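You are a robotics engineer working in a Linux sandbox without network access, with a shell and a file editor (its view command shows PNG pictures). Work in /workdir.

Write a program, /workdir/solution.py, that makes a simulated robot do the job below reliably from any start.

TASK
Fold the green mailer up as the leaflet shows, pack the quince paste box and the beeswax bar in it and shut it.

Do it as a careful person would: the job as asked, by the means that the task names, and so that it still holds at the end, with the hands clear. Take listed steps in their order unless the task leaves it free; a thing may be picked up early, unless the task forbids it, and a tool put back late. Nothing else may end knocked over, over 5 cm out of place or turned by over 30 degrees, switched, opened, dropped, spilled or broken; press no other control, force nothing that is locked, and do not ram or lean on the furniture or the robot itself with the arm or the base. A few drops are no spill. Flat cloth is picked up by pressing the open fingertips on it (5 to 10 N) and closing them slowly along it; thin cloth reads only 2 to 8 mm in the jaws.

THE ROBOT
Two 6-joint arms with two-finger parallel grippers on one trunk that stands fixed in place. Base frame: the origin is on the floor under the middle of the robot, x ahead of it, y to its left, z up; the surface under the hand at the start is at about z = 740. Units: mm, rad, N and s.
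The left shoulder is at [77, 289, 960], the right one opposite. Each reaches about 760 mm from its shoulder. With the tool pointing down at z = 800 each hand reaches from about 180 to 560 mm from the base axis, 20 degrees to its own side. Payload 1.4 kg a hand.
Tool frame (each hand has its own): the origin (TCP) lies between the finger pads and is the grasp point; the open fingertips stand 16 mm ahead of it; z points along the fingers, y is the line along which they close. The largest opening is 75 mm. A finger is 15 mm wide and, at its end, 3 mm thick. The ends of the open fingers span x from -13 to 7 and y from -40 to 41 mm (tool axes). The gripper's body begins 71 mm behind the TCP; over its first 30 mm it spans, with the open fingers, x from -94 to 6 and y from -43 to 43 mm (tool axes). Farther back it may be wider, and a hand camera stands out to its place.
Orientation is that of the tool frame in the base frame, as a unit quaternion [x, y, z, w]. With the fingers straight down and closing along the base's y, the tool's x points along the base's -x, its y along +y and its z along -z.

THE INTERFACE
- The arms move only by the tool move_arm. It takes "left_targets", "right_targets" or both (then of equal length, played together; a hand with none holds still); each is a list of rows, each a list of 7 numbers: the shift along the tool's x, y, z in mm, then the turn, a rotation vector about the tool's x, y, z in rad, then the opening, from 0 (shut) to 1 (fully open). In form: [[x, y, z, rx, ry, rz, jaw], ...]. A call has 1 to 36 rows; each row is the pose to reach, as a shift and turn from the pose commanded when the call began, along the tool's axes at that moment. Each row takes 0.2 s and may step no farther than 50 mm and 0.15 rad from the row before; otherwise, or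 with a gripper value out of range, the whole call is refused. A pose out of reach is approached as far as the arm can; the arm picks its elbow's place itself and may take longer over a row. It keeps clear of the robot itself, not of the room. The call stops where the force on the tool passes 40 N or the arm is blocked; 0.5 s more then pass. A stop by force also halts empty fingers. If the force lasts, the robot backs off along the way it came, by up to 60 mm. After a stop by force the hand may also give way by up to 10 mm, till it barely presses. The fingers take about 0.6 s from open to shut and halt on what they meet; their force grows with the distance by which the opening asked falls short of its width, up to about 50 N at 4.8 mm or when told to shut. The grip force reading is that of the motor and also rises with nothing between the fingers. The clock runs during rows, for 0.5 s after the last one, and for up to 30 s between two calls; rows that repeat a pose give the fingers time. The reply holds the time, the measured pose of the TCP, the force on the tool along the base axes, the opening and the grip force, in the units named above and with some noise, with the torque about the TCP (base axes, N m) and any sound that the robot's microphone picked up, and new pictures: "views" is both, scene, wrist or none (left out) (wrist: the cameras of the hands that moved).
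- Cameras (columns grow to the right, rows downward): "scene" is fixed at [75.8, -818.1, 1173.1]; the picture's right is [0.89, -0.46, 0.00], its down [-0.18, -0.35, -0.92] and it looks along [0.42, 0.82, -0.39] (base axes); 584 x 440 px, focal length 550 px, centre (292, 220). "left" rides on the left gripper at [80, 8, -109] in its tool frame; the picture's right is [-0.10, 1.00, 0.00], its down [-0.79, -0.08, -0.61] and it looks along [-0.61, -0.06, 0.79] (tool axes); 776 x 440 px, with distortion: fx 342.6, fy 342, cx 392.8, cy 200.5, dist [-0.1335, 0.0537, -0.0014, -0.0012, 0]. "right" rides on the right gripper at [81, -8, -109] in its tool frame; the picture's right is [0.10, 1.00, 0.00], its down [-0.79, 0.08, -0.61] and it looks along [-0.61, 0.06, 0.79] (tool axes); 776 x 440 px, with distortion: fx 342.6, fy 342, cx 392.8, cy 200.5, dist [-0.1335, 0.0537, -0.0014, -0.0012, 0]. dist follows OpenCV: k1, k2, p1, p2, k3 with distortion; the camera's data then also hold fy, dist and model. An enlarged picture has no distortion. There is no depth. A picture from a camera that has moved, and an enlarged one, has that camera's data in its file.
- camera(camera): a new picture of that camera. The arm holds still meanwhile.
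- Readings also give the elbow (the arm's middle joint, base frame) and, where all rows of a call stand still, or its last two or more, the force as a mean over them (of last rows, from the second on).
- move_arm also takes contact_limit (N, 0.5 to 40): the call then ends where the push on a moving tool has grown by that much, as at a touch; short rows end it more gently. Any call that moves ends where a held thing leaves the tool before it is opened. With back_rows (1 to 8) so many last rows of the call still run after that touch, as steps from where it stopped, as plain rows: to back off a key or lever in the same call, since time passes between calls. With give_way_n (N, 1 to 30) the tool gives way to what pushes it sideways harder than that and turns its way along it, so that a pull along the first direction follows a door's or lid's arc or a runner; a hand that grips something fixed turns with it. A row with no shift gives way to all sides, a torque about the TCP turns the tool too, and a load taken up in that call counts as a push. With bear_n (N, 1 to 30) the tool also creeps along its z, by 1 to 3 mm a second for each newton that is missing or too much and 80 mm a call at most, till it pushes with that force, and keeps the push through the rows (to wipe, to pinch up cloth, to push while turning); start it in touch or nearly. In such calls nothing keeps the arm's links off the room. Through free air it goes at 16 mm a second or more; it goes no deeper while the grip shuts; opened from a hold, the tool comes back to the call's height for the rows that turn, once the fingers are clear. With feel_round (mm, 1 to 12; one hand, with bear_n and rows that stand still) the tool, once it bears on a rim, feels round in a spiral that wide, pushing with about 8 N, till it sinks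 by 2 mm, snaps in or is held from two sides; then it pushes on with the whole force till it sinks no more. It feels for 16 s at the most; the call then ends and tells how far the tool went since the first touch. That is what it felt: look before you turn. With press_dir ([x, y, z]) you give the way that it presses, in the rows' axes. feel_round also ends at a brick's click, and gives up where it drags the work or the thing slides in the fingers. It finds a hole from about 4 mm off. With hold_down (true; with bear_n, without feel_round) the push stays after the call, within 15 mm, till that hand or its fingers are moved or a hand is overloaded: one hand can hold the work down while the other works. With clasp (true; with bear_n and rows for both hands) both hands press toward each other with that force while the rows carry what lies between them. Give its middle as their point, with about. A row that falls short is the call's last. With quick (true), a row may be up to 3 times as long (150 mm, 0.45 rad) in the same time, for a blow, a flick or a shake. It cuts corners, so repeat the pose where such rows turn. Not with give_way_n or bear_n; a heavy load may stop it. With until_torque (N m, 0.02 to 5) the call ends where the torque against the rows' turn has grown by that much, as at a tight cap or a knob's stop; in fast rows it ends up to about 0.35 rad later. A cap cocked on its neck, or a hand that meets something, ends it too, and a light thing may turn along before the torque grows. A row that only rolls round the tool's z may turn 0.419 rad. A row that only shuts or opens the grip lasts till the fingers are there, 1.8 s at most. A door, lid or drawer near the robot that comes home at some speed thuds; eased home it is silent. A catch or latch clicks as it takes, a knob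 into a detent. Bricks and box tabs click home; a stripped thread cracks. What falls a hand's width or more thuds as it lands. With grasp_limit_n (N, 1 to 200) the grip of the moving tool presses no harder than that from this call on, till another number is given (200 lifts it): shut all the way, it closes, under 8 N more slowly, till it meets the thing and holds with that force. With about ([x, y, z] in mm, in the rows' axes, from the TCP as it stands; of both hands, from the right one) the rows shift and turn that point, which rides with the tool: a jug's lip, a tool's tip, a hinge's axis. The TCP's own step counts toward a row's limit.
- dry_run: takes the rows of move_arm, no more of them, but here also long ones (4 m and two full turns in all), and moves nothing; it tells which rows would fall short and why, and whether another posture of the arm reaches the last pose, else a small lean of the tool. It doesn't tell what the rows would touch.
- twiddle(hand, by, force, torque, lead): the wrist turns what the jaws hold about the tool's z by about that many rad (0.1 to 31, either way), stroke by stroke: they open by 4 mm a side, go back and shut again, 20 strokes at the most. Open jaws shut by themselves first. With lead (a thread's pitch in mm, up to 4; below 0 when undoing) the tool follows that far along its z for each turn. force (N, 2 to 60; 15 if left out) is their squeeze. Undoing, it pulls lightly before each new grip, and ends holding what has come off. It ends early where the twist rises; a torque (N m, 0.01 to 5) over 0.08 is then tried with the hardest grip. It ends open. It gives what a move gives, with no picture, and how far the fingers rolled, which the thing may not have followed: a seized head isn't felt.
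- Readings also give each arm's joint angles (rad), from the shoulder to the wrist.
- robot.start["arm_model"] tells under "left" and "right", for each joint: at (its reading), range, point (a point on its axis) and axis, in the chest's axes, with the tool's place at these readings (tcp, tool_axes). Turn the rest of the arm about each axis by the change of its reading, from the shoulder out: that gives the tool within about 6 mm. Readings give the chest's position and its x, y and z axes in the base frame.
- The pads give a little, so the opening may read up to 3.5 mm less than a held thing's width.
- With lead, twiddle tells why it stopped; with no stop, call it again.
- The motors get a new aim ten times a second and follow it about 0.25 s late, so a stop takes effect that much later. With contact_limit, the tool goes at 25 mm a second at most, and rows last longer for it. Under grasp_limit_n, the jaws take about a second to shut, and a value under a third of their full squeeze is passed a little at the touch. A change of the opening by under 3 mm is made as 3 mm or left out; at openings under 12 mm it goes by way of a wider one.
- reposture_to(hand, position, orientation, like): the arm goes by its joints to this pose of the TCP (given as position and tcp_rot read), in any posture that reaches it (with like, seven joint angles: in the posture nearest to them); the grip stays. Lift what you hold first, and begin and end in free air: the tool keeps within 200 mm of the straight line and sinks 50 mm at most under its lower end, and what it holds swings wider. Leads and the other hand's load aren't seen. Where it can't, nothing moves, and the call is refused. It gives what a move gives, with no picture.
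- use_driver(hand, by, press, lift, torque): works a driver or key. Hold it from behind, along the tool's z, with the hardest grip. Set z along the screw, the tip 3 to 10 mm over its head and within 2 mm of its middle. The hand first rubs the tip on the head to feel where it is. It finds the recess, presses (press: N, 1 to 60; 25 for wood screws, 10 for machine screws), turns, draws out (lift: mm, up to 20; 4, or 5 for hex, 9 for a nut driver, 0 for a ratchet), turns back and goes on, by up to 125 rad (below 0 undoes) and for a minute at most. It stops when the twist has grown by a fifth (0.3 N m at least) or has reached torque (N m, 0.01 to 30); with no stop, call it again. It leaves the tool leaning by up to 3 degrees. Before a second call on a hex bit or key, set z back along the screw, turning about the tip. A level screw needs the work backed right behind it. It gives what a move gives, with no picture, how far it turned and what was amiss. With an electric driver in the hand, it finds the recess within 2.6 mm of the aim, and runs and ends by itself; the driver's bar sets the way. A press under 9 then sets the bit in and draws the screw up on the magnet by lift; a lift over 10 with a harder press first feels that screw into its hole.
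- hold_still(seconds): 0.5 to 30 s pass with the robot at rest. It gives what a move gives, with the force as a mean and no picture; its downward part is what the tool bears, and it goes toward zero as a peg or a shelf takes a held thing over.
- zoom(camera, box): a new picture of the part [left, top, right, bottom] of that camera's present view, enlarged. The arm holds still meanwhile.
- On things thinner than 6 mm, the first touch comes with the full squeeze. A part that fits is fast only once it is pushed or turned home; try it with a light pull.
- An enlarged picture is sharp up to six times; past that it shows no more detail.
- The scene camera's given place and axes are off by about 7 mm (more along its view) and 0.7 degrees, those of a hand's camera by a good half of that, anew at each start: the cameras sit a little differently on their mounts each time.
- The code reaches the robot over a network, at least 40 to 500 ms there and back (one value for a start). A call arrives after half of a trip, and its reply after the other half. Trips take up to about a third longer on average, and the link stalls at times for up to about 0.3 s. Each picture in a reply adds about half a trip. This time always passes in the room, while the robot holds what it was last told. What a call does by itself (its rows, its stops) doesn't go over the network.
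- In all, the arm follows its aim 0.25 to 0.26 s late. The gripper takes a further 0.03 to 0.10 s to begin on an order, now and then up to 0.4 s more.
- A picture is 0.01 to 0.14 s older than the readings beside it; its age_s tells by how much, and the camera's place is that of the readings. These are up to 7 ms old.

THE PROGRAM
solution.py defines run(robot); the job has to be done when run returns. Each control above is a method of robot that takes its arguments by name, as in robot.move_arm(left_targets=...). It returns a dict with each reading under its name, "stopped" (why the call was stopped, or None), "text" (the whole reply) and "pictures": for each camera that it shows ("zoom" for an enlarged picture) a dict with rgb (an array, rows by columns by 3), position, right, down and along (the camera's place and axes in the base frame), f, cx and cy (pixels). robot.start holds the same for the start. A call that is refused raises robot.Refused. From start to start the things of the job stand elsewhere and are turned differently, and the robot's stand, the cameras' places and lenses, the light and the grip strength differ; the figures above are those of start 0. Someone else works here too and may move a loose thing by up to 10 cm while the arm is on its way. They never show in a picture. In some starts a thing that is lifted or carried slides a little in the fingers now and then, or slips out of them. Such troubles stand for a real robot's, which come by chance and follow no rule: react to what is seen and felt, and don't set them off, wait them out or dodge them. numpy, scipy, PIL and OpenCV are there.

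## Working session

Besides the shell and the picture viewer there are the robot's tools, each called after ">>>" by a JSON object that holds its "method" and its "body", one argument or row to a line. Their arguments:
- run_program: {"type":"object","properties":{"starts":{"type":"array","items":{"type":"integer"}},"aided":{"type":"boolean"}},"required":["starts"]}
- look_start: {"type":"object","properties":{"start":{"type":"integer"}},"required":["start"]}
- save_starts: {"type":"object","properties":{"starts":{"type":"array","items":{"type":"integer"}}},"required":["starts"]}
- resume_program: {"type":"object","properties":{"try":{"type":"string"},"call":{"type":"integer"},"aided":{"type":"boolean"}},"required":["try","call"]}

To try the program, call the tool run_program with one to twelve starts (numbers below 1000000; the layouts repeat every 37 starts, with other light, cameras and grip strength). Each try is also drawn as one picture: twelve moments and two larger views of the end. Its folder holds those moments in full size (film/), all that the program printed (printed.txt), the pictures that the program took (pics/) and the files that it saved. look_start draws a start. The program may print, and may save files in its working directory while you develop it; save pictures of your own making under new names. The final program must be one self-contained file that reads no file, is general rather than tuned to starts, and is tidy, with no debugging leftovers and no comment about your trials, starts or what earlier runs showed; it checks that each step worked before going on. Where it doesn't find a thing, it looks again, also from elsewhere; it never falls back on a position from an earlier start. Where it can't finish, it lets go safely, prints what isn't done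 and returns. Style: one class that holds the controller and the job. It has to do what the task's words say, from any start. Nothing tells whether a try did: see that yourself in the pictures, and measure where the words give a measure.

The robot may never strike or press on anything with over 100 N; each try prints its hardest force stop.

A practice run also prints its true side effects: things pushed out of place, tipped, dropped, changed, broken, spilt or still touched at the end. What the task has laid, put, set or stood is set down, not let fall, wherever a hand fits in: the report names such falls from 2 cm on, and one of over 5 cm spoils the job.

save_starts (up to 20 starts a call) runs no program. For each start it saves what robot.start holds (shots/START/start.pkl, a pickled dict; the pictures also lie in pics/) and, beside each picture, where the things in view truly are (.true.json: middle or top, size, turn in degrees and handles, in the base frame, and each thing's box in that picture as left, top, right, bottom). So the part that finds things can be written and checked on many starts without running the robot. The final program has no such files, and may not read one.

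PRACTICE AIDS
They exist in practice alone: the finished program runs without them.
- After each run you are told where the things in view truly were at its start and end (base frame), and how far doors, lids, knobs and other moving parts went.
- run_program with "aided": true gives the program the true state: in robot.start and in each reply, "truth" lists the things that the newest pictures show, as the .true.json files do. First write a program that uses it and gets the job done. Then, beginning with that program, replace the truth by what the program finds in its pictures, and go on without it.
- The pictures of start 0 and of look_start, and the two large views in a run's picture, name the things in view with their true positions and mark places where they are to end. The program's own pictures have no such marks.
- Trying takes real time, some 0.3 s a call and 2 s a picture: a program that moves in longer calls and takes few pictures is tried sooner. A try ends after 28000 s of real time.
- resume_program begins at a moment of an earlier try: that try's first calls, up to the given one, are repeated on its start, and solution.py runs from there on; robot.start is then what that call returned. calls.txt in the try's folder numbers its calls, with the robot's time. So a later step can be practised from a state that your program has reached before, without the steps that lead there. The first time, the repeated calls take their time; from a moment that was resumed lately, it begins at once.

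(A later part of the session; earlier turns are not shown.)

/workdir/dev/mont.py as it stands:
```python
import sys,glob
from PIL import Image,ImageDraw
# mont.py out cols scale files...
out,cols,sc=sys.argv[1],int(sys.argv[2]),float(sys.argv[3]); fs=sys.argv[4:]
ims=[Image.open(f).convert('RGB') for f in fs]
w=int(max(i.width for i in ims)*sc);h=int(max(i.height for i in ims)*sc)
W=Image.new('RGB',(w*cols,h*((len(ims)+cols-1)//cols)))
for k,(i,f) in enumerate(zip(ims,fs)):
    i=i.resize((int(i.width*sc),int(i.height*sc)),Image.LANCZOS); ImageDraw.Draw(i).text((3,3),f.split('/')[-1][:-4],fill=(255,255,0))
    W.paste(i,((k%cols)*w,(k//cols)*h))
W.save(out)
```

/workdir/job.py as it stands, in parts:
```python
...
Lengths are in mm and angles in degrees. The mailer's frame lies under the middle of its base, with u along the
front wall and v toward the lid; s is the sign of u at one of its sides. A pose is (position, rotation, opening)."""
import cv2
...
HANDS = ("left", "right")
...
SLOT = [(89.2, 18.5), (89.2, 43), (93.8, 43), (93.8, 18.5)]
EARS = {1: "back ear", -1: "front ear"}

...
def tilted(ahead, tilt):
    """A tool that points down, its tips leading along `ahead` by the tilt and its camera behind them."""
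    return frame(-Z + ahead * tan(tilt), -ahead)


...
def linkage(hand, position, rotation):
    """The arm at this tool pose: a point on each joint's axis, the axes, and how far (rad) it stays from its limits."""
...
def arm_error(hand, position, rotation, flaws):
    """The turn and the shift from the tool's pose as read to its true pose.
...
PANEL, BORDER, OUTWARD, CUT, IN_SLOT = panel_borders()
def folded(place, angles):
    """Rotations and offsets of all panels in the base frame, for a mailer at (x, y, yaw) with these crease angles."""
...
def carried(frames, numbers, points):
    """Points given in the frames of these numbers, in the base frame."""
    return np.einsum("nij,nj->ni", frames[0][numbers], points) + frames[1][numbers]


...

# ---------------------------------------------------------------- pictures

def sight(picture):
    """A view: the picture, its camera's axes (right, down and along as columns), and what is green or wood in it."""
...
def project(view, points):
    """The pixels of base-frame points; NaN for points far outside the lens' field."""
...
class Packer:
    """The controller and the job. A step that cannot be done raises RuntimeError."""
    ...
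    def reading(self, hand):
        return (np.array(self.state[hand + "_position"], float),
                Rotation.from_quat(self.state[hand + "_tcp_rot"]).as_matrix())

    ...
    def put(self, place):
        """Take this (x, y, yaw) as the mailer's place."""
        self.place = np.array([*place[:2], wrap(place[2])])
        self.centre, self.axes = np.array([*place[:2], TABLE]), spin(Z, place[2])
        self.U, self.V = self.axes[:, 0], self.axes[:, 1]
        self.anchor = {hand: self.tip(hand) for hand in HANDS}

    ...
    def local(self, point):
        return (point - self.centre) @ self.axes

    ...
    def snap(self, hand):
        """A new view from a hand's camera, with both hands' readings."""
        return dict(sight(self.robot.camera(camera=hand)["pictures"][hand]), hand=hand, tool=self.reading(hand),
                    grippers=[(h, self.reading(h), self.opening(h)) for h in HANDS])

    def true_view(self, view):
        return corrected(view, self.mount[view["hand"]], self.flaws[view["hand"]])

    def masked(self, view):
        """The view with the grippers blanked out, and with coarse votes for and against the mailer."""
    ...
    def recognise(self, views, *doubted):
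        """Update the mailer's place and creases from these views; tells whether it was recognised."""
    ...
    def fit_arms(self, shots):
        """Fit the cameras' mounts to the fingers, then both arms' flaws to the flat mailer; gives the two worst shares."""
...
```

View /workdir/pics/m.png

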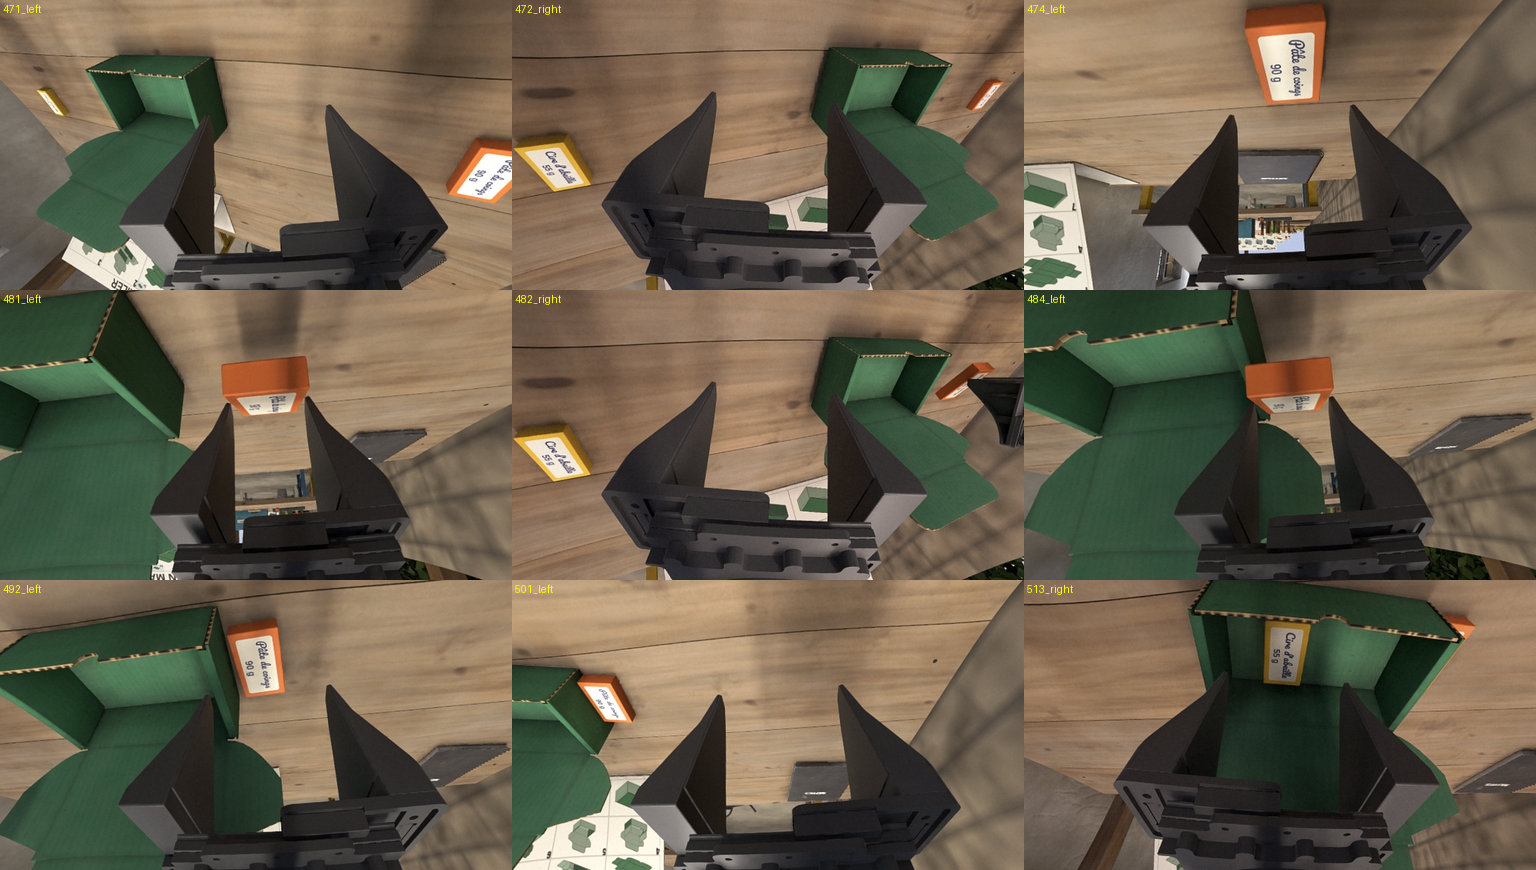

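View /workdir/pics/m2.png

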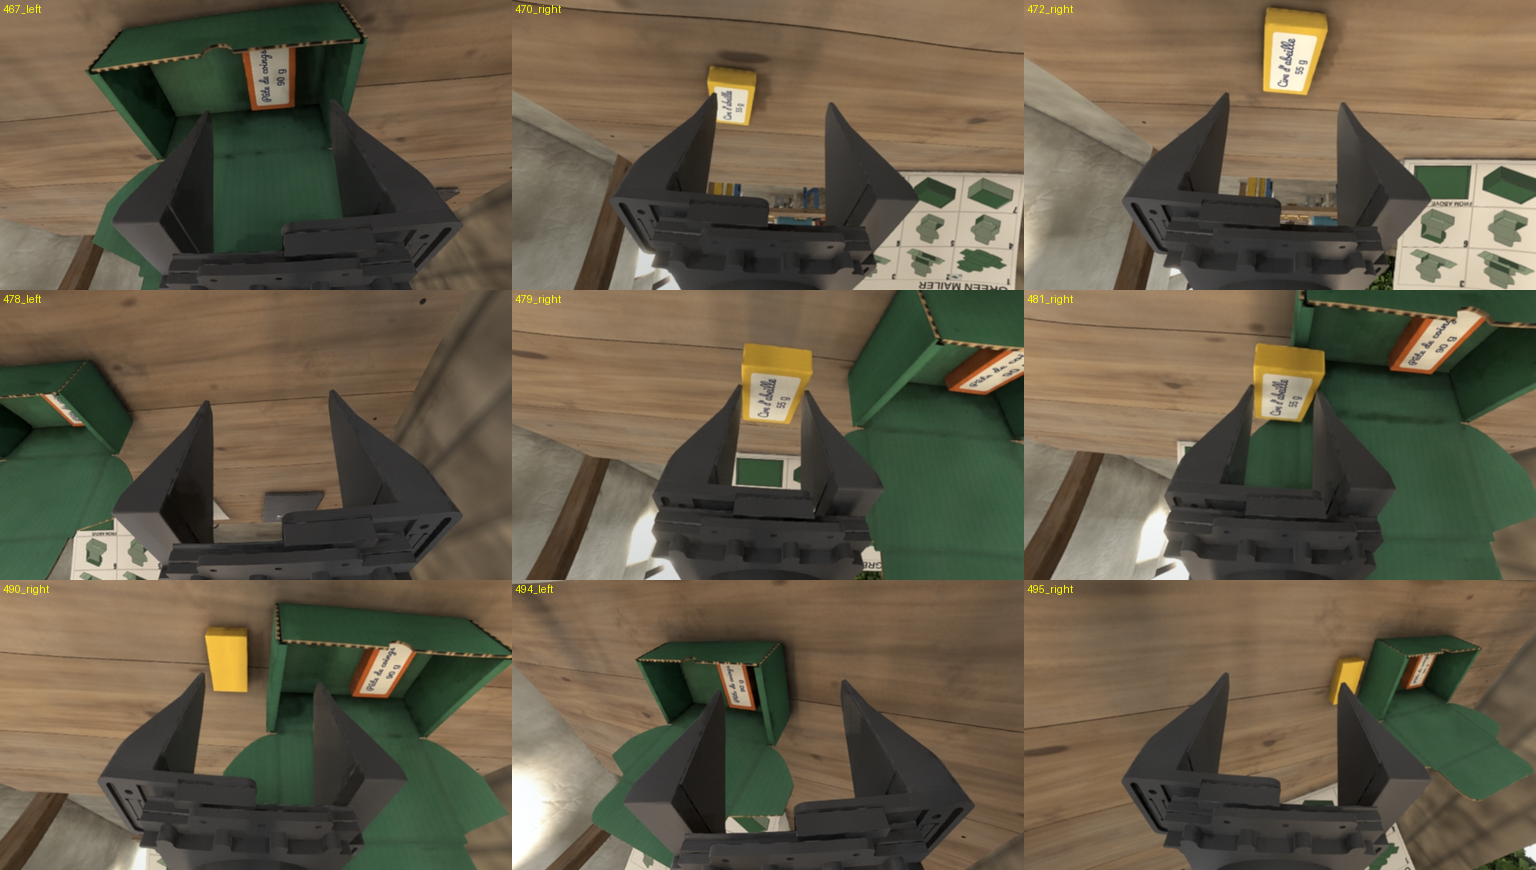

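```bash
cd /workdir; cat dev/lk.py; cat > dev/replay.py <<'E'
"""Rebuild views of a plain run from its pics folder."""
import sys,json,glob,pickle,os,numpy as np,cv2
sys.path.insert(0,'/workdir')
import job
from job import *
from PIL import Image
np.set_printoptions(precision=1,suppress=True,linewidth=170)
def load(p):
    d=json.load(open(p[:-4]+'.json')); d['rgb']=np.array(Image.open(p).convert('RGB'))
    if 'dist' in d: d['dist']=np.array(d['dist'])
    return sight(d)
class Rep:
    def __init__(s,run,start):
        s.dir=f'/workdir/runs/{run}/pics'; st=pickle.load(open(f'/workdir/shots/{start}/start.pkl','rb'))
        class R: pass
        R.start=st; s.j=Packer(R); s.rel={}
        for h in HANDS:
            v=sight(st['pictures'][h]); p,r=s.j.reading(h); s.rel[h]=((v['position']-p)@r, r.T@v['axes'])
        s.files=sorted(f for f in glob.glob(s.dir+'/*.png') if not os.path.basename(f).startswith('000'))
        f=f'/workdir/runs/{run}/cal.pkl'
        if os.path.exists(f): s.j.flaws,s.j.mount,pl=pickle.load(open(f,'rb')); s.j.put(pl)
        else:
            sh=[]
            for a,b in zip(s.files[0:8:2],s.files[1:8:2]): sh+=s.snaps([a,b],75)
            print('calib',s.j.fit_arms(sh)); pickle.dump((s.j.flaws,s.j.mount,s.j.place),open(f,'wb'))
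    def snaps(s,files,jaws):
        vs=[]
        for f in files:
            if not isinstance(f,str): f=glob.glob(f'{s.dir}/{f:03d}_*.png')[0]
            h='left' if 'left' in os.path.basename(f) else 'right'; v=load(f); r=v['axes']@s.rel[h][1].T
            vs.append(dict(v,hand=h,tool=(v['position']-r@s.rel[h][0],r)))
        jaws=[jaws]*len(vs) if np.isscalar(jaws) else jaws
        for v in vs: v['grippers']=[(w['hand'],w['tool'],j) for w,j in zip(vs,jaws)]
        return vs
    def views(s,files,jaws): return [s.j.true_view(s.j.masked(v)) for v in s.snaps(files,jaws)]
def overlay(views,fits,out='/workdir/pics/m.png'):
    ims=[]
    for v in views:
        im=v['rgb'].copy(); im[np.isnan(v['green'])]//=2
        for (pl,an),c in zip(fits,((255,255,0),(255,0,255),(0,255,255))):
            for x,y in project(v,carried(folded(pl,an),PANEL,BORDER+Z*1.5)):
                if np.isfinite(x): cv2.circle(im,(int(x),int(y)),1,c,-1)
        ims.append(im)
    Image.fromarray(np.hstack(ims)).save(out)
BOX={'front':90,'back':90,'lid':-4,'tuck':0,**{(k,s):a for s in(1,-1) for k,a in(('front ear',88),('back ear',88),('outer',90),('rim',93),('inner',86))}}
E
cat > dev/t_r1.py <<'E'
from replay import *
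for run,start,pre,now,jaws in (('070_start0',0,(471,472),(481,482),(49,75)),('070_start5',5,(446,447),(478,479),(75,43))):
    r=Rep(run,start); j=r.j; j.angles=dict(BOX); j.loose=('lid',); j.put((425,0,-90))
    f0=job.fit_mailer
    def f(*a):
        x=f0(*a); print('   fit',a[-1],round(x[0],2),x[1],x[2]); return x
    job.fit_mailer=f
    print(j.recognise(r.views(pre,75)),j.place); p0=j.place,dict(j.angles)
    vs=r.views(now,jaws); print(j.recognise(vs),j.place); job.fit_mailer=f0
    overlay(vs,[p0,(j.place,j.angles)],f'/workdir/pics/r{start}.png')
E
cd dev; python3 t_r1.py; cd ..; python3 dev/mont.py pics/m.png 1 1 pics/r0.png pics/r5.png
```

```text
"""lk.py run n [n ...]: overlays of the tracker's result (yellow) and the truth (magenta) on the looks"""
import sys,pickle,numpy as np,cv2
sys.path.insert(0,'/workdir')
from job import *
from PIL import Image
def load(run,n):
    d=pickle.load(open(f'/workdir/runs/{run}/look{int(n):02d}.pkl','rb'))
    j=Packer.__new__(Packer); j.flaws,j.mount=d['flaws'],d['mount']
    d['v']=[j.true_view(j.masked(dict(sight(v),**{k:v[k] for k in('hand','tool','grippers')}))) for v in d['views']]
    return d
def draw(im,v,place,ang,col):
    P=folded(place,ang); px=project(v,carried(P,PANEL,BORDER+Z*1.5))
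    for p in px[np.isfinite(px[:,0])]:
        if abs(p).max()<3000: cv2.circle(im,(int(p[0]),int(p[1])),1,col,-1)
if __name__=='__main__':
    out=[]
    for n in sys.argv[2:]:
        d=load(sys.argv[1],n)
        for v in d['v']:
            im=np.ascontiguousarray(v['rgb']).copy()
            if 'truth' in d: draw(im,v,d['truth'],d['angles'],(255,0,255))
            draw(im,v,*d['after'],(255,255,0)); cv2.putText(im,f"{n} {v['hand']}",(5,20),0,0.7,(255,255,255),2); out.append(im)
    if len(out)%2: out.append(out[0]*0)
    W=np.vstack([np.hstack(out[i:i+2]) for i in range(0,len(out),2)]); Image.fromarray(W).save('/workdir/pics/m.png')
calib (np.float64(0.75), np.float64(0.7727272727272727))
   fit 12 0.9 [424.7   3.4 -90.7] {'lid': np.float64(-3.3367795812548726)}
True [424.7   3.4 -90.7]
   fit 12 0.81 [424.9   2.2 -90.9] {'lid': np.float64(-2.9171745576722365)}
True [424.9   2.2 -90.9]
calib (np.float64(0.6209677419354839), np.float64(0.796875))
   fit 12 0.77 [428.3   4.9 -89.4] {'lid': np.float64(-1.7376953915387383)}
True [428.3   4.9 -89.4]
   fit 12 0.79 [429.3   4.7 -91. ] {'lid': np.float64(-2.1109422003007614)}
True [429.3   4.7 -91. ]
```

View /workdir/pics/m.png

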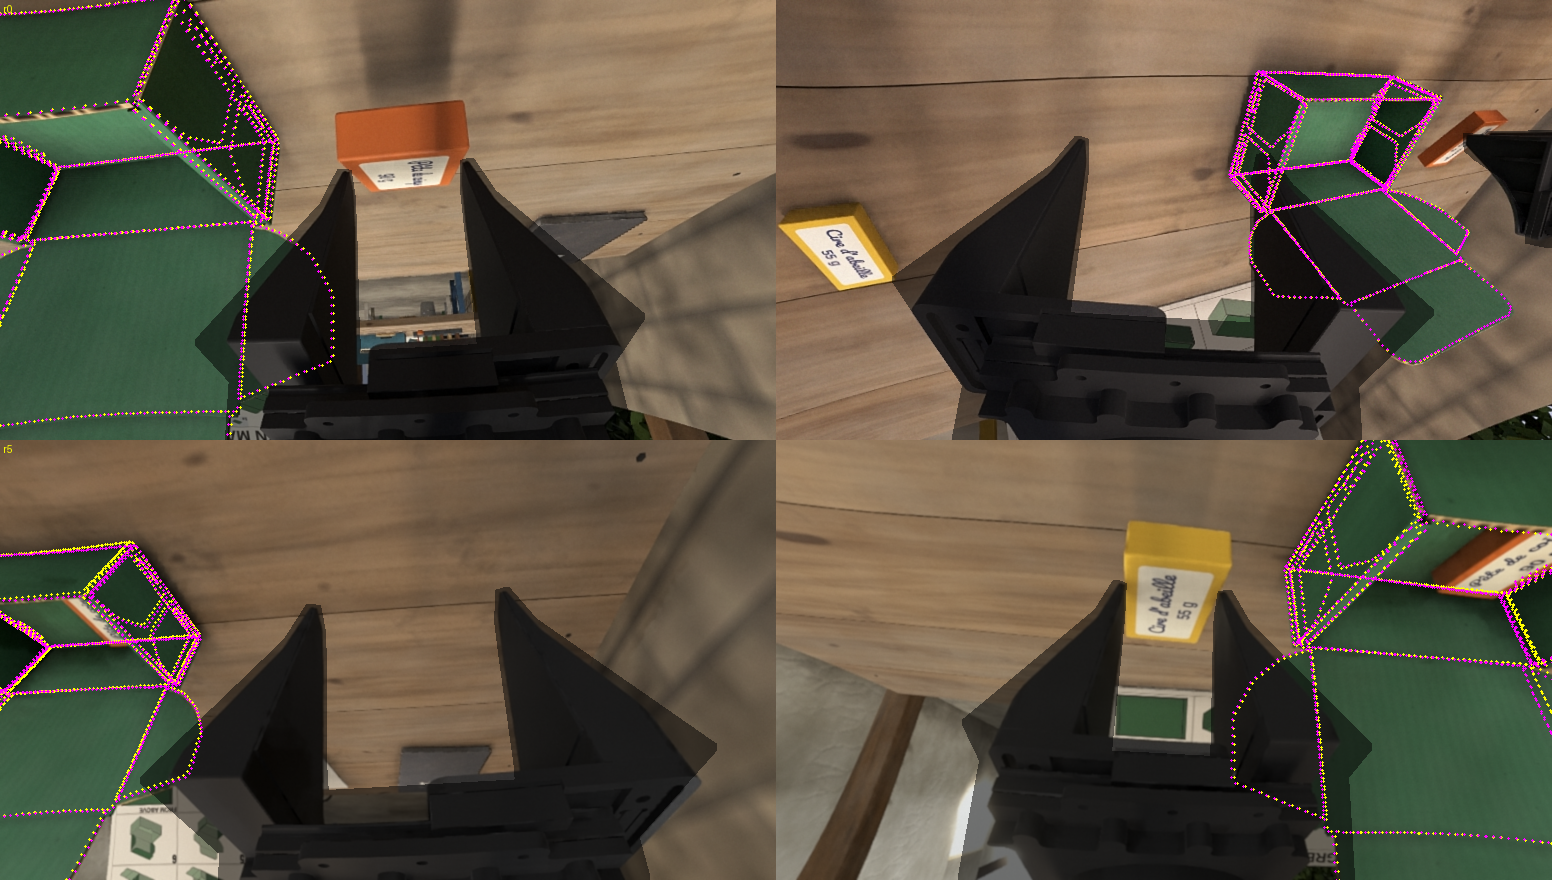

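```bash
cd /workdir/dev; cat > t_r2.py <<'E'
from replay import *
for run,start,pl,fs in (('070_start0',0,(424.7,3.4,-90.7),(471,474,481,484,492,495,501,502,505,513,517)),('070_start5',5,(428.3,4.9,-89.4),(446,449,455,459,467,470,472,479,481,490,494))):
    r=Rep(run,start); j=r.j; j.put(pl)
    for f in fs:
        v=r.snaps([f],75)[0]; h=v['hand']; t,s=arm_error(h,*v['tool'],j.flaws[h]); R=t@v['tool'][1]
        print(f,h,j.local(v['tool'][0]+s+R@(0,0,16)),np.round(R[:,2]@j.axes,2).tolist(),np.round(R[:,1]@j.axes,2).tolist())
E
python3 t_r2.py
```

```text
471 left [-235.   -77.   147.7] [0.37, 0.01, -0.93] [-0.93, -0.0, -0.37]
474 left [-455.6   54.6   57.4] [0.01, 0.46, -0.89] [-1.0, -0.01, -0.01]
481 left [-192.1  -12.8   85.1] [-0.01, 0.45, -0.9] [-1.0, 0.0, 0.01]
484 left [-32.8  -8.6  94.8] [-0.0, 0.45, -0.89] [-1.0, 0.01, 0.01]
492 left [-28.5 -32.4 103.7] [-0.0, 0.22, -0.98] [-1.0, 0.0, 0.0]
495 right [462.8  65.5  60.2] [-0.01, 0.45, -0.89] [-1.0, -0.01, 0.0]
501 left [-325.4  -86.7  146.7] [-0.02, 0.18, -0.98] [-1.0, -0.02, 0.01]
502 right [191.6 -10.6  86. ] [0.0, 0.45, -0.89] [-1.0, -0.0, -0.01]
505 right [86.6 -3.4 92.4] [0.06, 0.45, -0.89] [-0.99, 0.15, 0.01]
513 right [ 85.3 -27.2 102. ] [0.04, 0.21, -0.98] [-0.99, 0.17, 0.0]
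517 left [-208.1  -67.7  152. ] [0.37, 0.0, -0.93] [-0.93, -0.0, -0.37]
446 left [-235.7  -74.8  144.6] [0.37, -0.0, -0.93] [-0.93, 0.02, -0.37]
449 left [-455.5   60.    57.2] [0.02, 0.45, -0.89] [-1.0, 0.0, -0.02]
455 left [-189.4  -12.1   85.3] [0.0, 0.45, -0.89] [-1.0, -0.0, -0.0]
459 left [-28.4  -6.9  93. ] [0.01, 0.45, -0.89] [-1.0, 0.02, 0.0]
467 left [-29.3 -36.  101.6] [0.01, 0.22, -0.97] [-1.0, 0.02, -0.0]
470 right [460.4  50.6  54.1] [-0.01, 0.46, -0.89] [-1.0, 0.01, 0.01]
472 right [502.3 109.5  58.5] [0.04, 0.45, -0.89] [-1.0, 0.09, 0.0]
479 right [187.7 -15.9  84.9] [0.02, 0.45, -0.89] [-1.0, 0.02, -0.01]
481 right [27.3 -3.  92.3] [0.02, 0.46, -0.89] [-1.0, 0.04, -0.01]
490 right [ 28.7 -32.7 102.9] [0.0, 0.22, -0.98] [-1.0, 0.04, 0.0]
494 left [-237.2  -69.7  147.1] [0.38, -0.01, -0.93] [-0.93, 0.02, -0.38]
```

```bash
cd /workdir; python3 - <<'E'
from PIL import Image,ImageDraw
import numpy as np
L=[('070_start0','474_left'),('070_start0','481_left'),('070_start0','484_left'),('070_start0','502_right'),('070_start0','505_right'),('070_start5','455_left'),('070_start5','459_left'),('070_start5','472_right'),('070_start5','479_right'),('070_start5','481_right')]
W=Image.new('RGB',(5*320,2*320+400))
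for i,(r,f) in enumerate(L):
    im=Image.open(f'runs/{r}/pics/{f}.png').crop((270,0,530,260)).resize((320,320)); ImageDraw.Draw(im).text((3,3),r+f,fill='yellow'); W.paste(im,(i%5*320,i//5*320))
W.paste(Image.open('runs/070_start0/pics/482_right.png').crop((576,40,776,240)).resize((400,400)),(0,640))
W.paste(Image.open('runs/070_start5/pics/456_right.png').crop((576,40,776,240)).resize((400,400)),(400,640))
W.paste(Image.open('runs/070_start5/pics/478_left.png').crop((0,40,200,240)).resize((400,400)),(800,640))
W.paste(Image.open('runs/070_start0/pics/501_left.png').crop((0,40,200,240)).resize((400,400)),(1200,640))
W.save('pics/m.png')
E
```

```text
(no output)
```

View /workdir/pics/m.png

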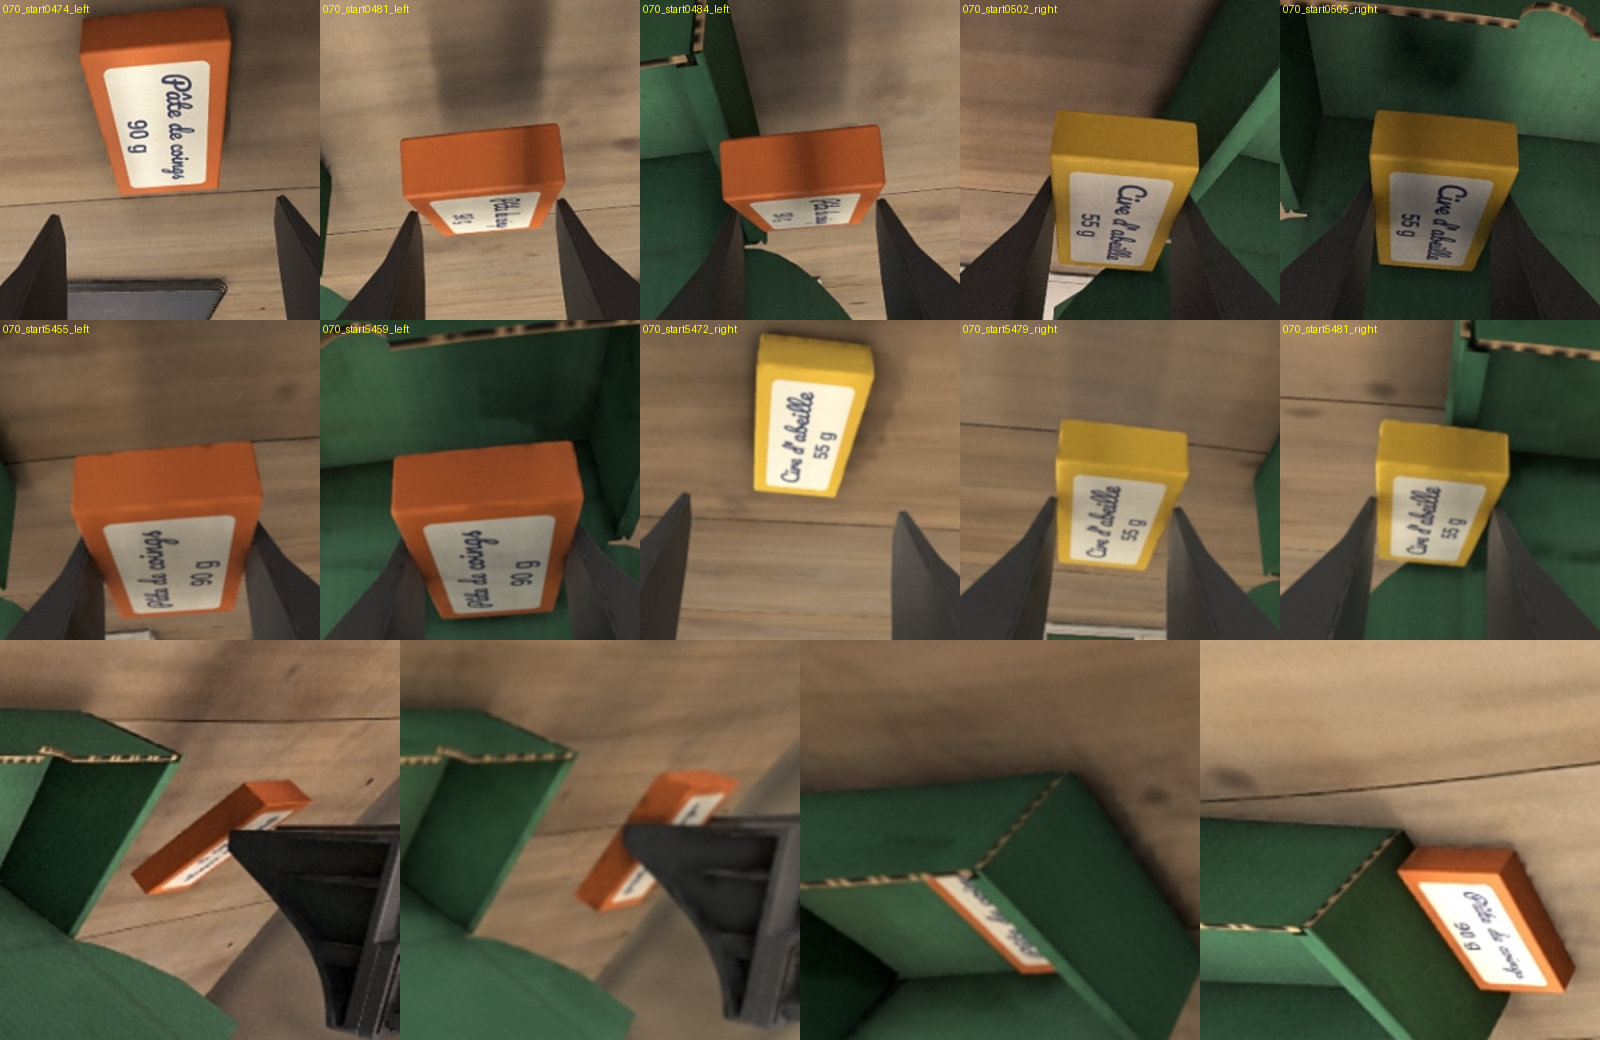

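```bash
cd /workdir; P=runs/070_start5/pics; python3 dev/mont.py pics/m.png 3 0.66 $P/567_left.png $P/571_right.png $P/572_left.png $P/581_right.png $P/583_right.png $P/596_left.png $P/613_right.png $P/615_right.png $P/639_right.png; sed -n 516,601p runs/070_start5/calls.txt | sed 's/ s move_arm//; s/ s camera/c/' | tr '\n' ';'
```

```text
516 798.8c;517 799.1c;518 802.1;519 802.3c;520 802.6c;521 804.5;522 805.4;523 806.5;524 808.2;525 809.7;526 811.2;527 812.2;528 812.4c;529 812.7c;530 815.1;531 815.3c;532 815.6c;533 817.3;534 818.2;535 819.6;536 821.3;537 822.4;538 824.1;539 825.0;540 825.2c;541 825.5c;542 827.5;543 831.7;544 831.9c;545 832.2c;546 834.2;547 835.5;548 836.8;549 837.8;550 838.6;551 839.6;552 840.6;553 841.7;554 842.6;555 843.9;556 845.4;557 846.8;558 847.7;559 847.9c;560 848.3c;561 851.1;562 851.3c;563 851.6c;564 853.8;565 854.7;566 856.0;567 857.8;568 858.9;569 860.2;570 861.2;571 861.4c;572 861.7c;573 864.2;574 864.4c;575 864.7c;576 866.9;577 867.8;578 868.9;579 870.6;580 871.6;581 873.0;582 873.9;583 874.1c;584 874.4c;585 877.3;586 877.5c;587 877.9c;588 880.4;589 881.4;590 882.7;591 884.4;592 885.3;593 886.7;594 887.6;595 887.8c;596 888.2c;597 891.0;598 892.7;599 893.8;600 894.7;601 895.9;
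```

View /workdir/pics/m.png

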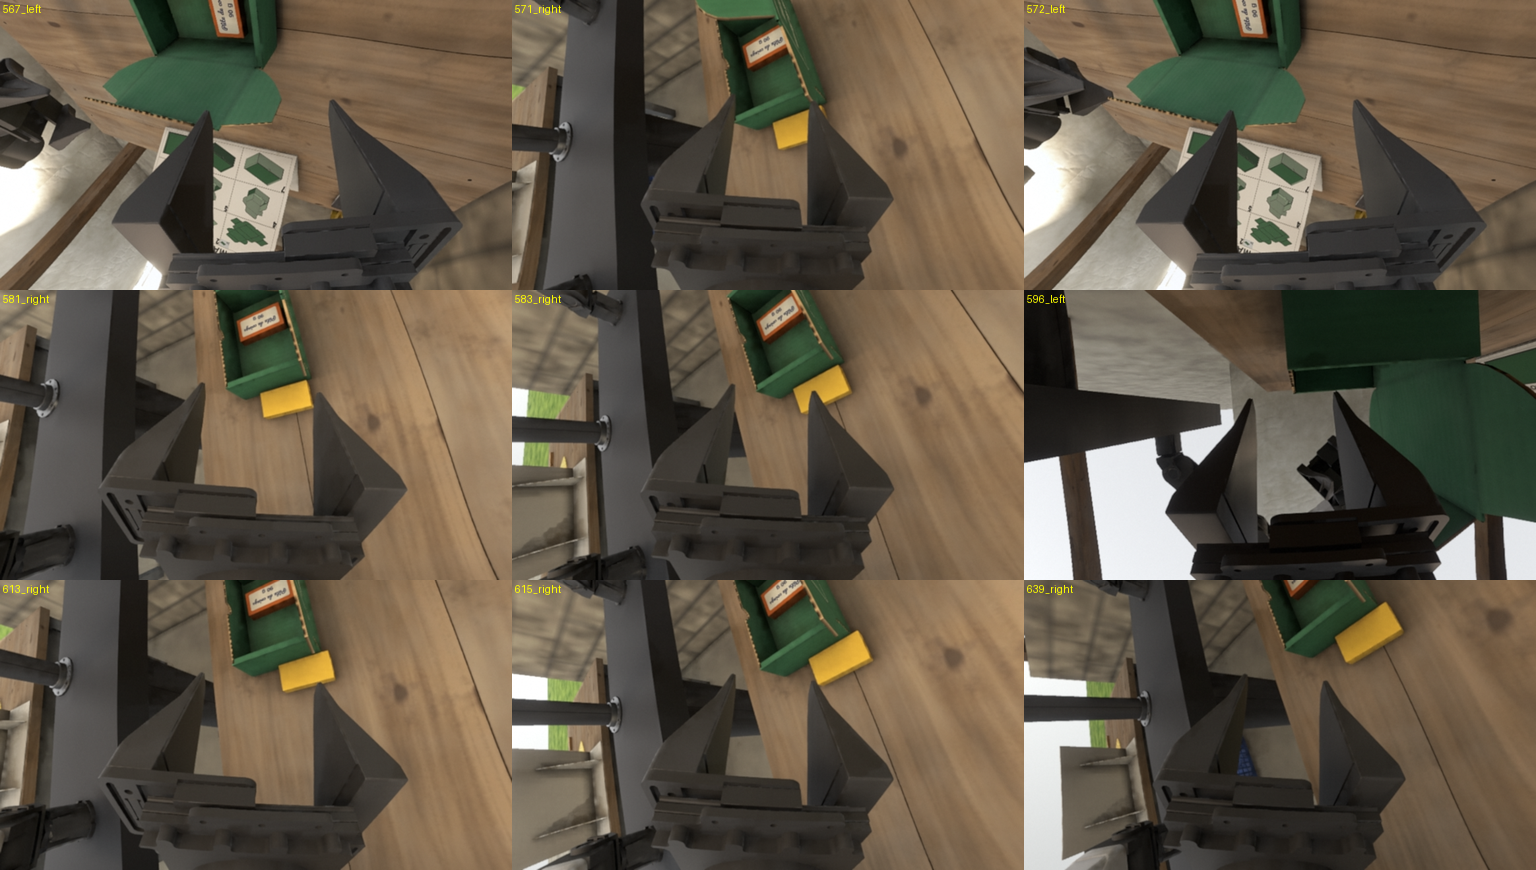

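```bash
cd /workdir/dev; cat > t_r2.py <<'E'
from replay import *
for run,start,pl,fs in (('070_start5',5,(428.3,4.9,-89.4),(494,495,498,499,514,515,524,541,542,551,567,568,571,572,580,581,583,584,592,593,596,597,612,613,615,616,624,625,627,628,636,637,639,640,649,650)),):
    r=Rep(run,start); j=r.j; j.put(pl)
    for f in fs:
        v=r.snaps([f],75)[0]; h=v['hand']; t,s=arm_error(h,*v['tool'],j.flaws[h]); R=t@v['tool'][1]
        print(f,h,j.local(v['tool'][0]+s+R@(0,0,16)),np.round(R[:,2]@j.axes,2).tolist(),np.round(R[:,1]@j.axes,2).tolist(),round(linkage(h,*v['tool'])[2],2))
E
python3 t_r2.py;  sed -n 486,517p ../runs/070_start5/calls.txt | sed 's/ s move_arm//; s/ s camera/c/' | tr '\n' ';'
```

```text
494 left [-237.2  -69.7  147.1] [0.38, -0.01, -0.93] [-0.93, 0.02, -0.38] 0.55
495 right [239.8 -76.2 146.4] [-0.38, 0.0, -0.92] [-0.92, 0.0, 0.38] 0.52
498 left [-133.6  -45.8   90.2] [0.51, 0.02, -0.86] [-0.04, 1.0, 0.0] 0.86
499 right [331.1 -91.5 141.7] [-0.01, 0.17, -0.99] [-1.0, 0.01, 0.01] 0.7
514 left [-237.4  -75.9  143.5] [0.38, 0.0, -0.93] [-0.93, 0.02, -0.38] 0.58
515 right [245.5 -78.5 148.9] [-0.37, 0.02, -0.93] [-0.93, 0.0, 0.37] 0.53
524 left [-207.   -54.2  100.6] [0.53, 0.0, -0.85] [-0.85, 0.01, -0.53] 0.76
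541 left [-241.   -67.7  150.4] [0.38, 0.01, -0.92] [-0.92, 0.0, -0.38] 0.55
542 right [241.9 -73.9 150. ] [-0.37, 0.01, -0.93] [-0.93, 0.01, 0.37] 0.51
551 left [-207.6  -47.6   98.3] [0.53, 0.0, -0.85] [-0.85, -0.01, -0.53] 0.76
567 left [-172.2  -11.9  223.3] [0.37, 0.21, -0.91] [-0.92, -0.02, -0.38] 0.55
568 right [161.3  87.  206.9] [-0.78, -0.09, -0.62] [-0.04, 0.99, -0.09] 0.0
571 right [152.2  62.3 185.8] [-0.79, -0.11, -0.6] [0.27, 0.82, -0.51] 0.02
572 left [-172.3  -11.9  223.3] [0.37, 0.21, -0.91] [-0.92, -0.02, -0.38] 0.55
580 left [-180.8  -15.7  215. ] [0.37, 0.19, -0.91] [-0.93, -0.02, -0.38] 0.55
581 right [187.7  56.5 208. ] [-0.78, -0.13, -0.61] [0.21, 0.87, -0.45] 0.0
583 right [181.9  45.3 196.4] [-0.79, -0.14, -0.6] [0.33, 0.72, -0.61] 0.0
584 left [-179.8  -16.2  214.5] [0.37, 0.19, -0.91] [-0.93, -0.02, -0.38] 0.55
592 left [-183.7  -18.2  210.9] [0.37, 0.18, -0.91] [-0.93, -0.02, -0.38] 0.55
593 right [194.8  42.4 204.3] [-0.79, -0.15, -0.6] [0.3, 0.76, -0.58] 0.0
596 left [-93.7 -49.9  89.6] [0.82, 0.01, -0.57] [-0.01, 1.0, -0.0] 0.59
597 right [195.7  39.7 203.6] [-0.78, -0.15, -0.61] [0.29, 0.78, -0.56] -0.0
612 left [-85.7 -61.3 107.4] [0.8, 0.04, -0.6] [-0.12, 0.99, -0.09] 0.66
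613 right [197.2  30.1 198.1] [-0.76, -0.17, -0.63] [0.22, 0.84, -0.49] 0.0
615 right [189.3  18.7 185.7] [-0.77, -0.18, -0.62] [0.35, 0.69, -0.64] 0.01
616 left [-85.7 -61.4 107.4] [0.8, 0.04, -0.6] [-0.12, 0.99, -0.09] 0.66
624 left [-101.4  -62.9  109.7] [0.76, 0.07, -0.65] [-0.24, 0.95, -0.18] 0.71
625 right [204.5  15.2 194.5] [-0.75, -0.19, -0.63] [0.29, 0.77, -0.58] 0.0
627 right [199.4   7.9 183.4] [-0.76, -0.21, -0.61] [0.37, 0.65, -0.67] 0.01
628 left [-101.4  -62.7  109.9] [0.76, 0.07, -0.65] [-0.24, 0.95, -0.18] 0.71
636 left [-117.   -62.7  114.4] [0.72, 0.09, -0.68] [-0.35, 0.9, -0.25] 0.76
637 right [207.4   5.1 189.1] [-0.75, -0.21, -0.63] [0.31, 0.73, -0.61] 0.0
639 right [202.7  -1.5 182.8] [-0.76, -0.22, -0.61] [0.37, 0.62, -0.69] 0.01
640 left [-117.1  -62.4  114.6] [0.72, 0.09, -0.68] [-0.35, 0.9, -0.25] 0.76
649 left [-129.8  -65.1  117.3] [0.69, 0.11, -0.71] [-0.45, 0.84, -0.3] 0.8
650 right [209.7  -7.2 183.4] [-0.73, -0.24, -0.63] [0.28, 0.74, -0.61] -0.0
486 752.9;487 755.0;488 759.1;489 760.1;490 760.3c;491 760.6c;492 765.7;493 767.3;494 768.6;495 769.9;496 771.0;497 772.1;498 773.9;499 775.4;500 775.6c;501 779.7;502 780.8;503 782.0;504 783.1;505 784.3;506 785.2;507 786.3;508 787.2;509 789.8;510 791.1;511 792.6;512 793.9;513 796.0;514 797.7;515 798.6;516 798.8c;517 799.1c;
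```

View /workdir/runs/070_start5/film.png

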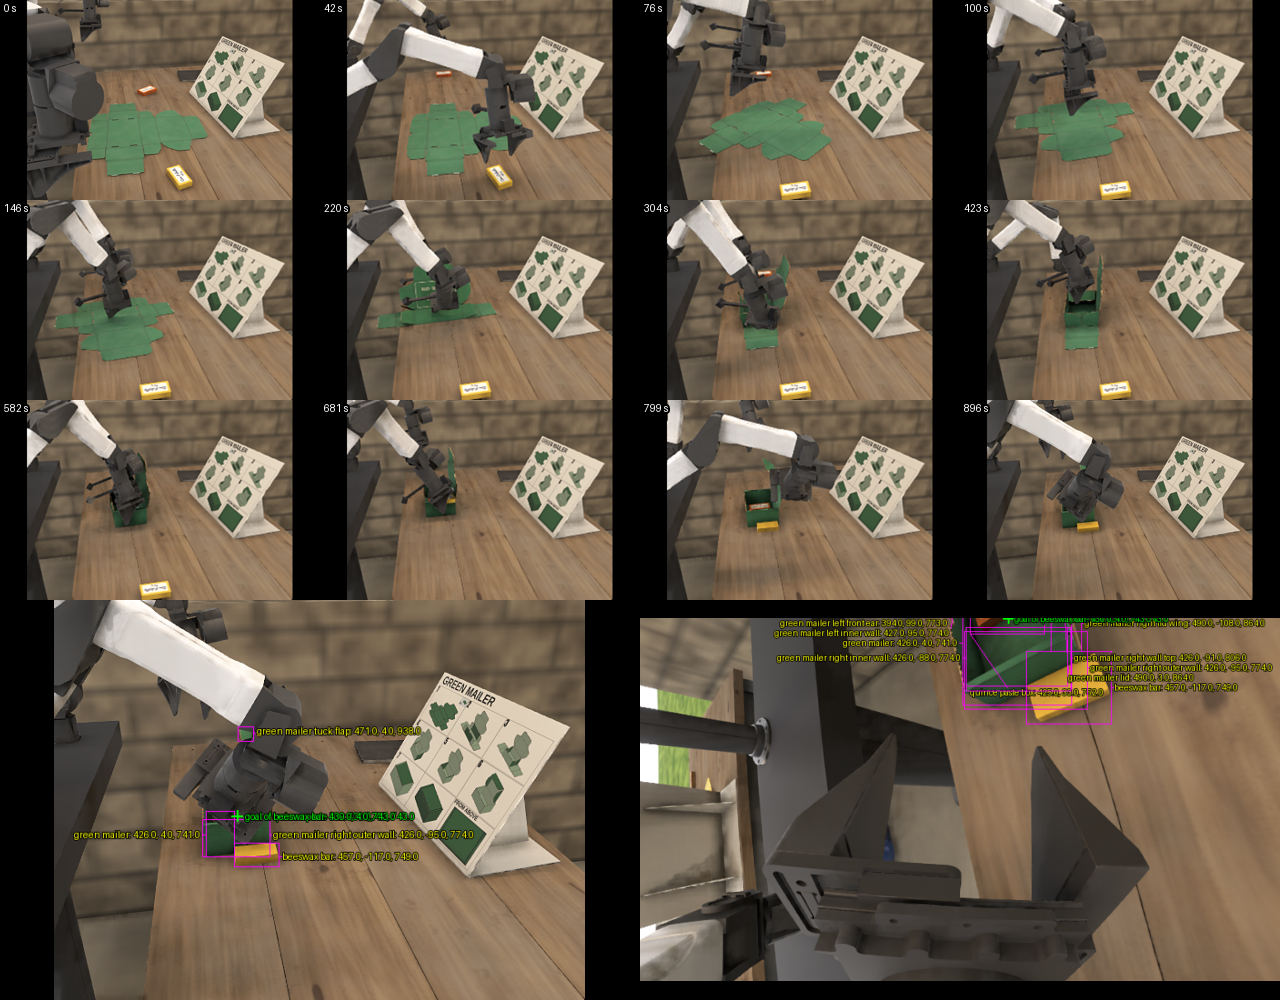

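>>> {"method": "save_starts", "body": {
  "starts": [37,38,39,40,41,42,43,44,45,46,47,48,49,50,51,52,53,54,55,56]
}}

```text
shots/37: start.pkl, pics/000_scene.true.json, pics/000_right.true.json, pics/000_left.true.json
shots/38: start.pkl, pics/000_scene.true.json, pics/000_right.true.json, pics/000_left.true.json
shots/39: start.pkl, pics/000_scene.true.json, pics/000_right.true.json, pics/000_left.true.json
shots/40: start.pkl, pics/000_scene.true.json, pics/000_right.true.json, pics/000_left.true.json
shots/41: start.pkl, pics/000_scene.true.json, pics/000_right.true.json, pics/000_left.true.json
shots/42: start.pkl, pics/000_scene.true.json, pics/000_right.true.json, pics/000_left.true.json
shots/43: start.pkl, pics/000_scene.true.json, pics/000_right.true.json, pics/000_left.true.json
shots/44: start.pkl, pics/000_scene.true.json, pics/000_right.true.json, pics/000_left.true.json
shots/45: start.pkl, pics/000_scene.true.json, pics/000_right.true.json, pics/000_left.true.json
shots/46: start.pkl, pics/000_scene.true.json, pics/000_right.true.json, pics/000_left.true.json
shots/47: start.pkl, pics/000_scene.true.json, pics/000_right.true.json, pics/000_left.true.json
shots/48: start.pkl, pics/000_scene.true.json, pics/000_right.true.json, pics/000_left.true.json
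shots/49: start.pkl, pics/000_scene.true.json, pics/000_right.true.json, pics/000_left.true.json
shots/50: start.pkl, pics/000_scene.true.json, pics/000_right.true.json, pics/000_left.true.json
shots/51: start.pkl, pics/000_scene.true.json, pics/000_right.true.json, pics/000_left.true.json
shots/52: start.pkl, pics/000_scene.true.json, pics/000_right.true.json, pics/000_left.true.json
shots/53: start.pkl, pics/000_scene.true.json, pics/000_right.true.json, pics/000_left.true.json
shots/54: start.pkl, pics/000_scene.true.json, pics/000_right.true.json, pics/000_left.true.json
shots/55: start.pkl, pics/000_scene.true.json, pics/000_right.true.json, pics/000_left.true.json
shots/56: start.pkl, pics/000_scene.true.json, pics/000_right.true.json, pics/000_left.true.json
```

>>> {"method": "save_starts", "body": {
  "starts": [74,75,76,77,78,79,80,81,82,83,84,85,86,87,88,89,90,91,92,93]
}}

```text
shots/74: start.pkl, pics/000_scene.true.json, pics/000_right.true.json, pics/000_left.true.json
shots/75: start.pkl, pics/000_scene.true.json, pics/000_right.true.json, pics/000_left.true.json
shots/76: start.pkl, pics/000_scene.true.json, pics/000_right.true.json, pics/000_left.true.json
shots/77: start.pkl, pics/000_scene.true.json, pics/000_right.true.json, pics/000_left.true.json
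shots/78: start.pkl, pics/000_scene.true.json, pics/000_right.true.json, pics/000_left.true.json
shots/79: start.pkl, pics/000_scene.true.json, pics/000_right.true.json, pics/000_left.true.json
shots/80: start.pkl, pics/000_scene.true.json, pics/000_right.true.json, pics/000_left.true.json
shots/81: start.pkl, pics/000_scene.true.json, pics/000_right.true.json, pics/000_left.true.json
shots/82: start.pkl, pics/000_scene.true.json, pics/000_right.true.json, pics/000_left.true.json
shots/83: start.pkl, pics/000_scene.true.json, pics/000_right.true.json, pics/000_left.true.json
shots/84: start.pkl, pics/000_scene.true.json, pics/000_right.true.json, pics/000_left.true.json
shots/85: start.pkl, pics/000_scene.true.json, pics/000_right.true.json, pics/000_left.true.json
shots/86: start.pkl, pics/000_scene.true.json, pics/000_right.true.json, pics/000_left.true.json
shots/87: start.pkl, pics/000_scene.true.json, pics/000_right.true.json, pics/000_left.true.json
shots/88: start.pkl, pics/000_scene.true.json, pics/000_right.true.json, pics/000_left.true.json
shots/89: start.pkl, pics/000_scene.true.json, pics/000_right.true.json, pics/000_left.true.json
shots/90: start.pkl, pics/000_scene.true.json, pics/000_right.true.json, pics/000_left.true.json
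shots/91: start.pkl, pics/000_scene.true.json, pics/000_right.true.json, pics/000_left.true.json
shots/92: start.pkl, pics/000_scene.true.json, pics/000_right.true.json, pics/000_left.true.json
shots/93: start.pkl, pics/000_scene.true.json, pics/000_right.true.json, pics/000_left.true.json
```

```bash
cd /workdir; cat dev/t_goods2.py | head -60; ls shots/0/pics; head -c 700 shots/0/pics/000_left.true.json
```

```text
import pickle,json
from see import *
np.set_printoptions(precision=1,suppress=True,linewidth=190)
for k in range(20):
    st=pickle.load(open(f'/workdir/shots/{k}/start.pkl','rb')); o=''
    for h in ('left','right','scene'):
        T={t['name']:t for t in json.load(open(f'/workdir/shots/{k}/pics/000_{h}.true.json'))['things']}; v=sight(st['pictures'][h])
        for n in GOODS:
            g=spot_good(v,n); t=T.get(n)
            if g is None: o+=f' {h[0]}{n[0]}:'+('MISS' if t else '-')
            elif t is None: o+=f' {h[0]}{n[0]}:FALSE {g[0]:.0f} {g[1][:2].round()}'
            else: o+=f' {h[0]}{n[0]}:{g[0]:.0f}/{np.linalg.norm(g[1][:2]-t["centre"][:2]):.0f}/{wrap(2*(g[2]-t["yaw"]))/2:.0f}'
    print(k,o)
000_left.json
000_left.png
000_left.true.json
000_right.json
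000_right.png
000_right.true.json
000_scene.json
000_scene.png
000_scene.true.json
{"time_s": 0.0, "things": [{"name": "green mailer", "centre": [433.0, -103.0, 741.0], "size": [196.0, 118.0, 3.0], "yaw": -14.0, "tilt": 0, "foot_top_z": [740.0, 743.0], "box": [161, 85, 293, 237]}, {"name": "quince paste box", "centre": [486.0, 309.0, 749.0], "size": [85.0, 48.0, 19.0], "yaw": 53.0, "tilt": 0, "foot_top_z": [740.0, 759.0], "box": [557, 141, 640, 208]}, {"name": "green mailer inside", "top": [434.0, -99.0, 743.0], "size": [152.0, 91.0], "yaw": -14.0}, {"name": "beeswax bar", "centre": [346.0, -350.0, 749.0], "size": [78.0, 42.0, 18.0], "yaw": -18.0, "tilt": 0, "foot_top_z": [740.0, 758.0], "box": [-48, 99, 37, 177]}, {"name": "green mailer left lid wing", "centre": [371.0, 1
```

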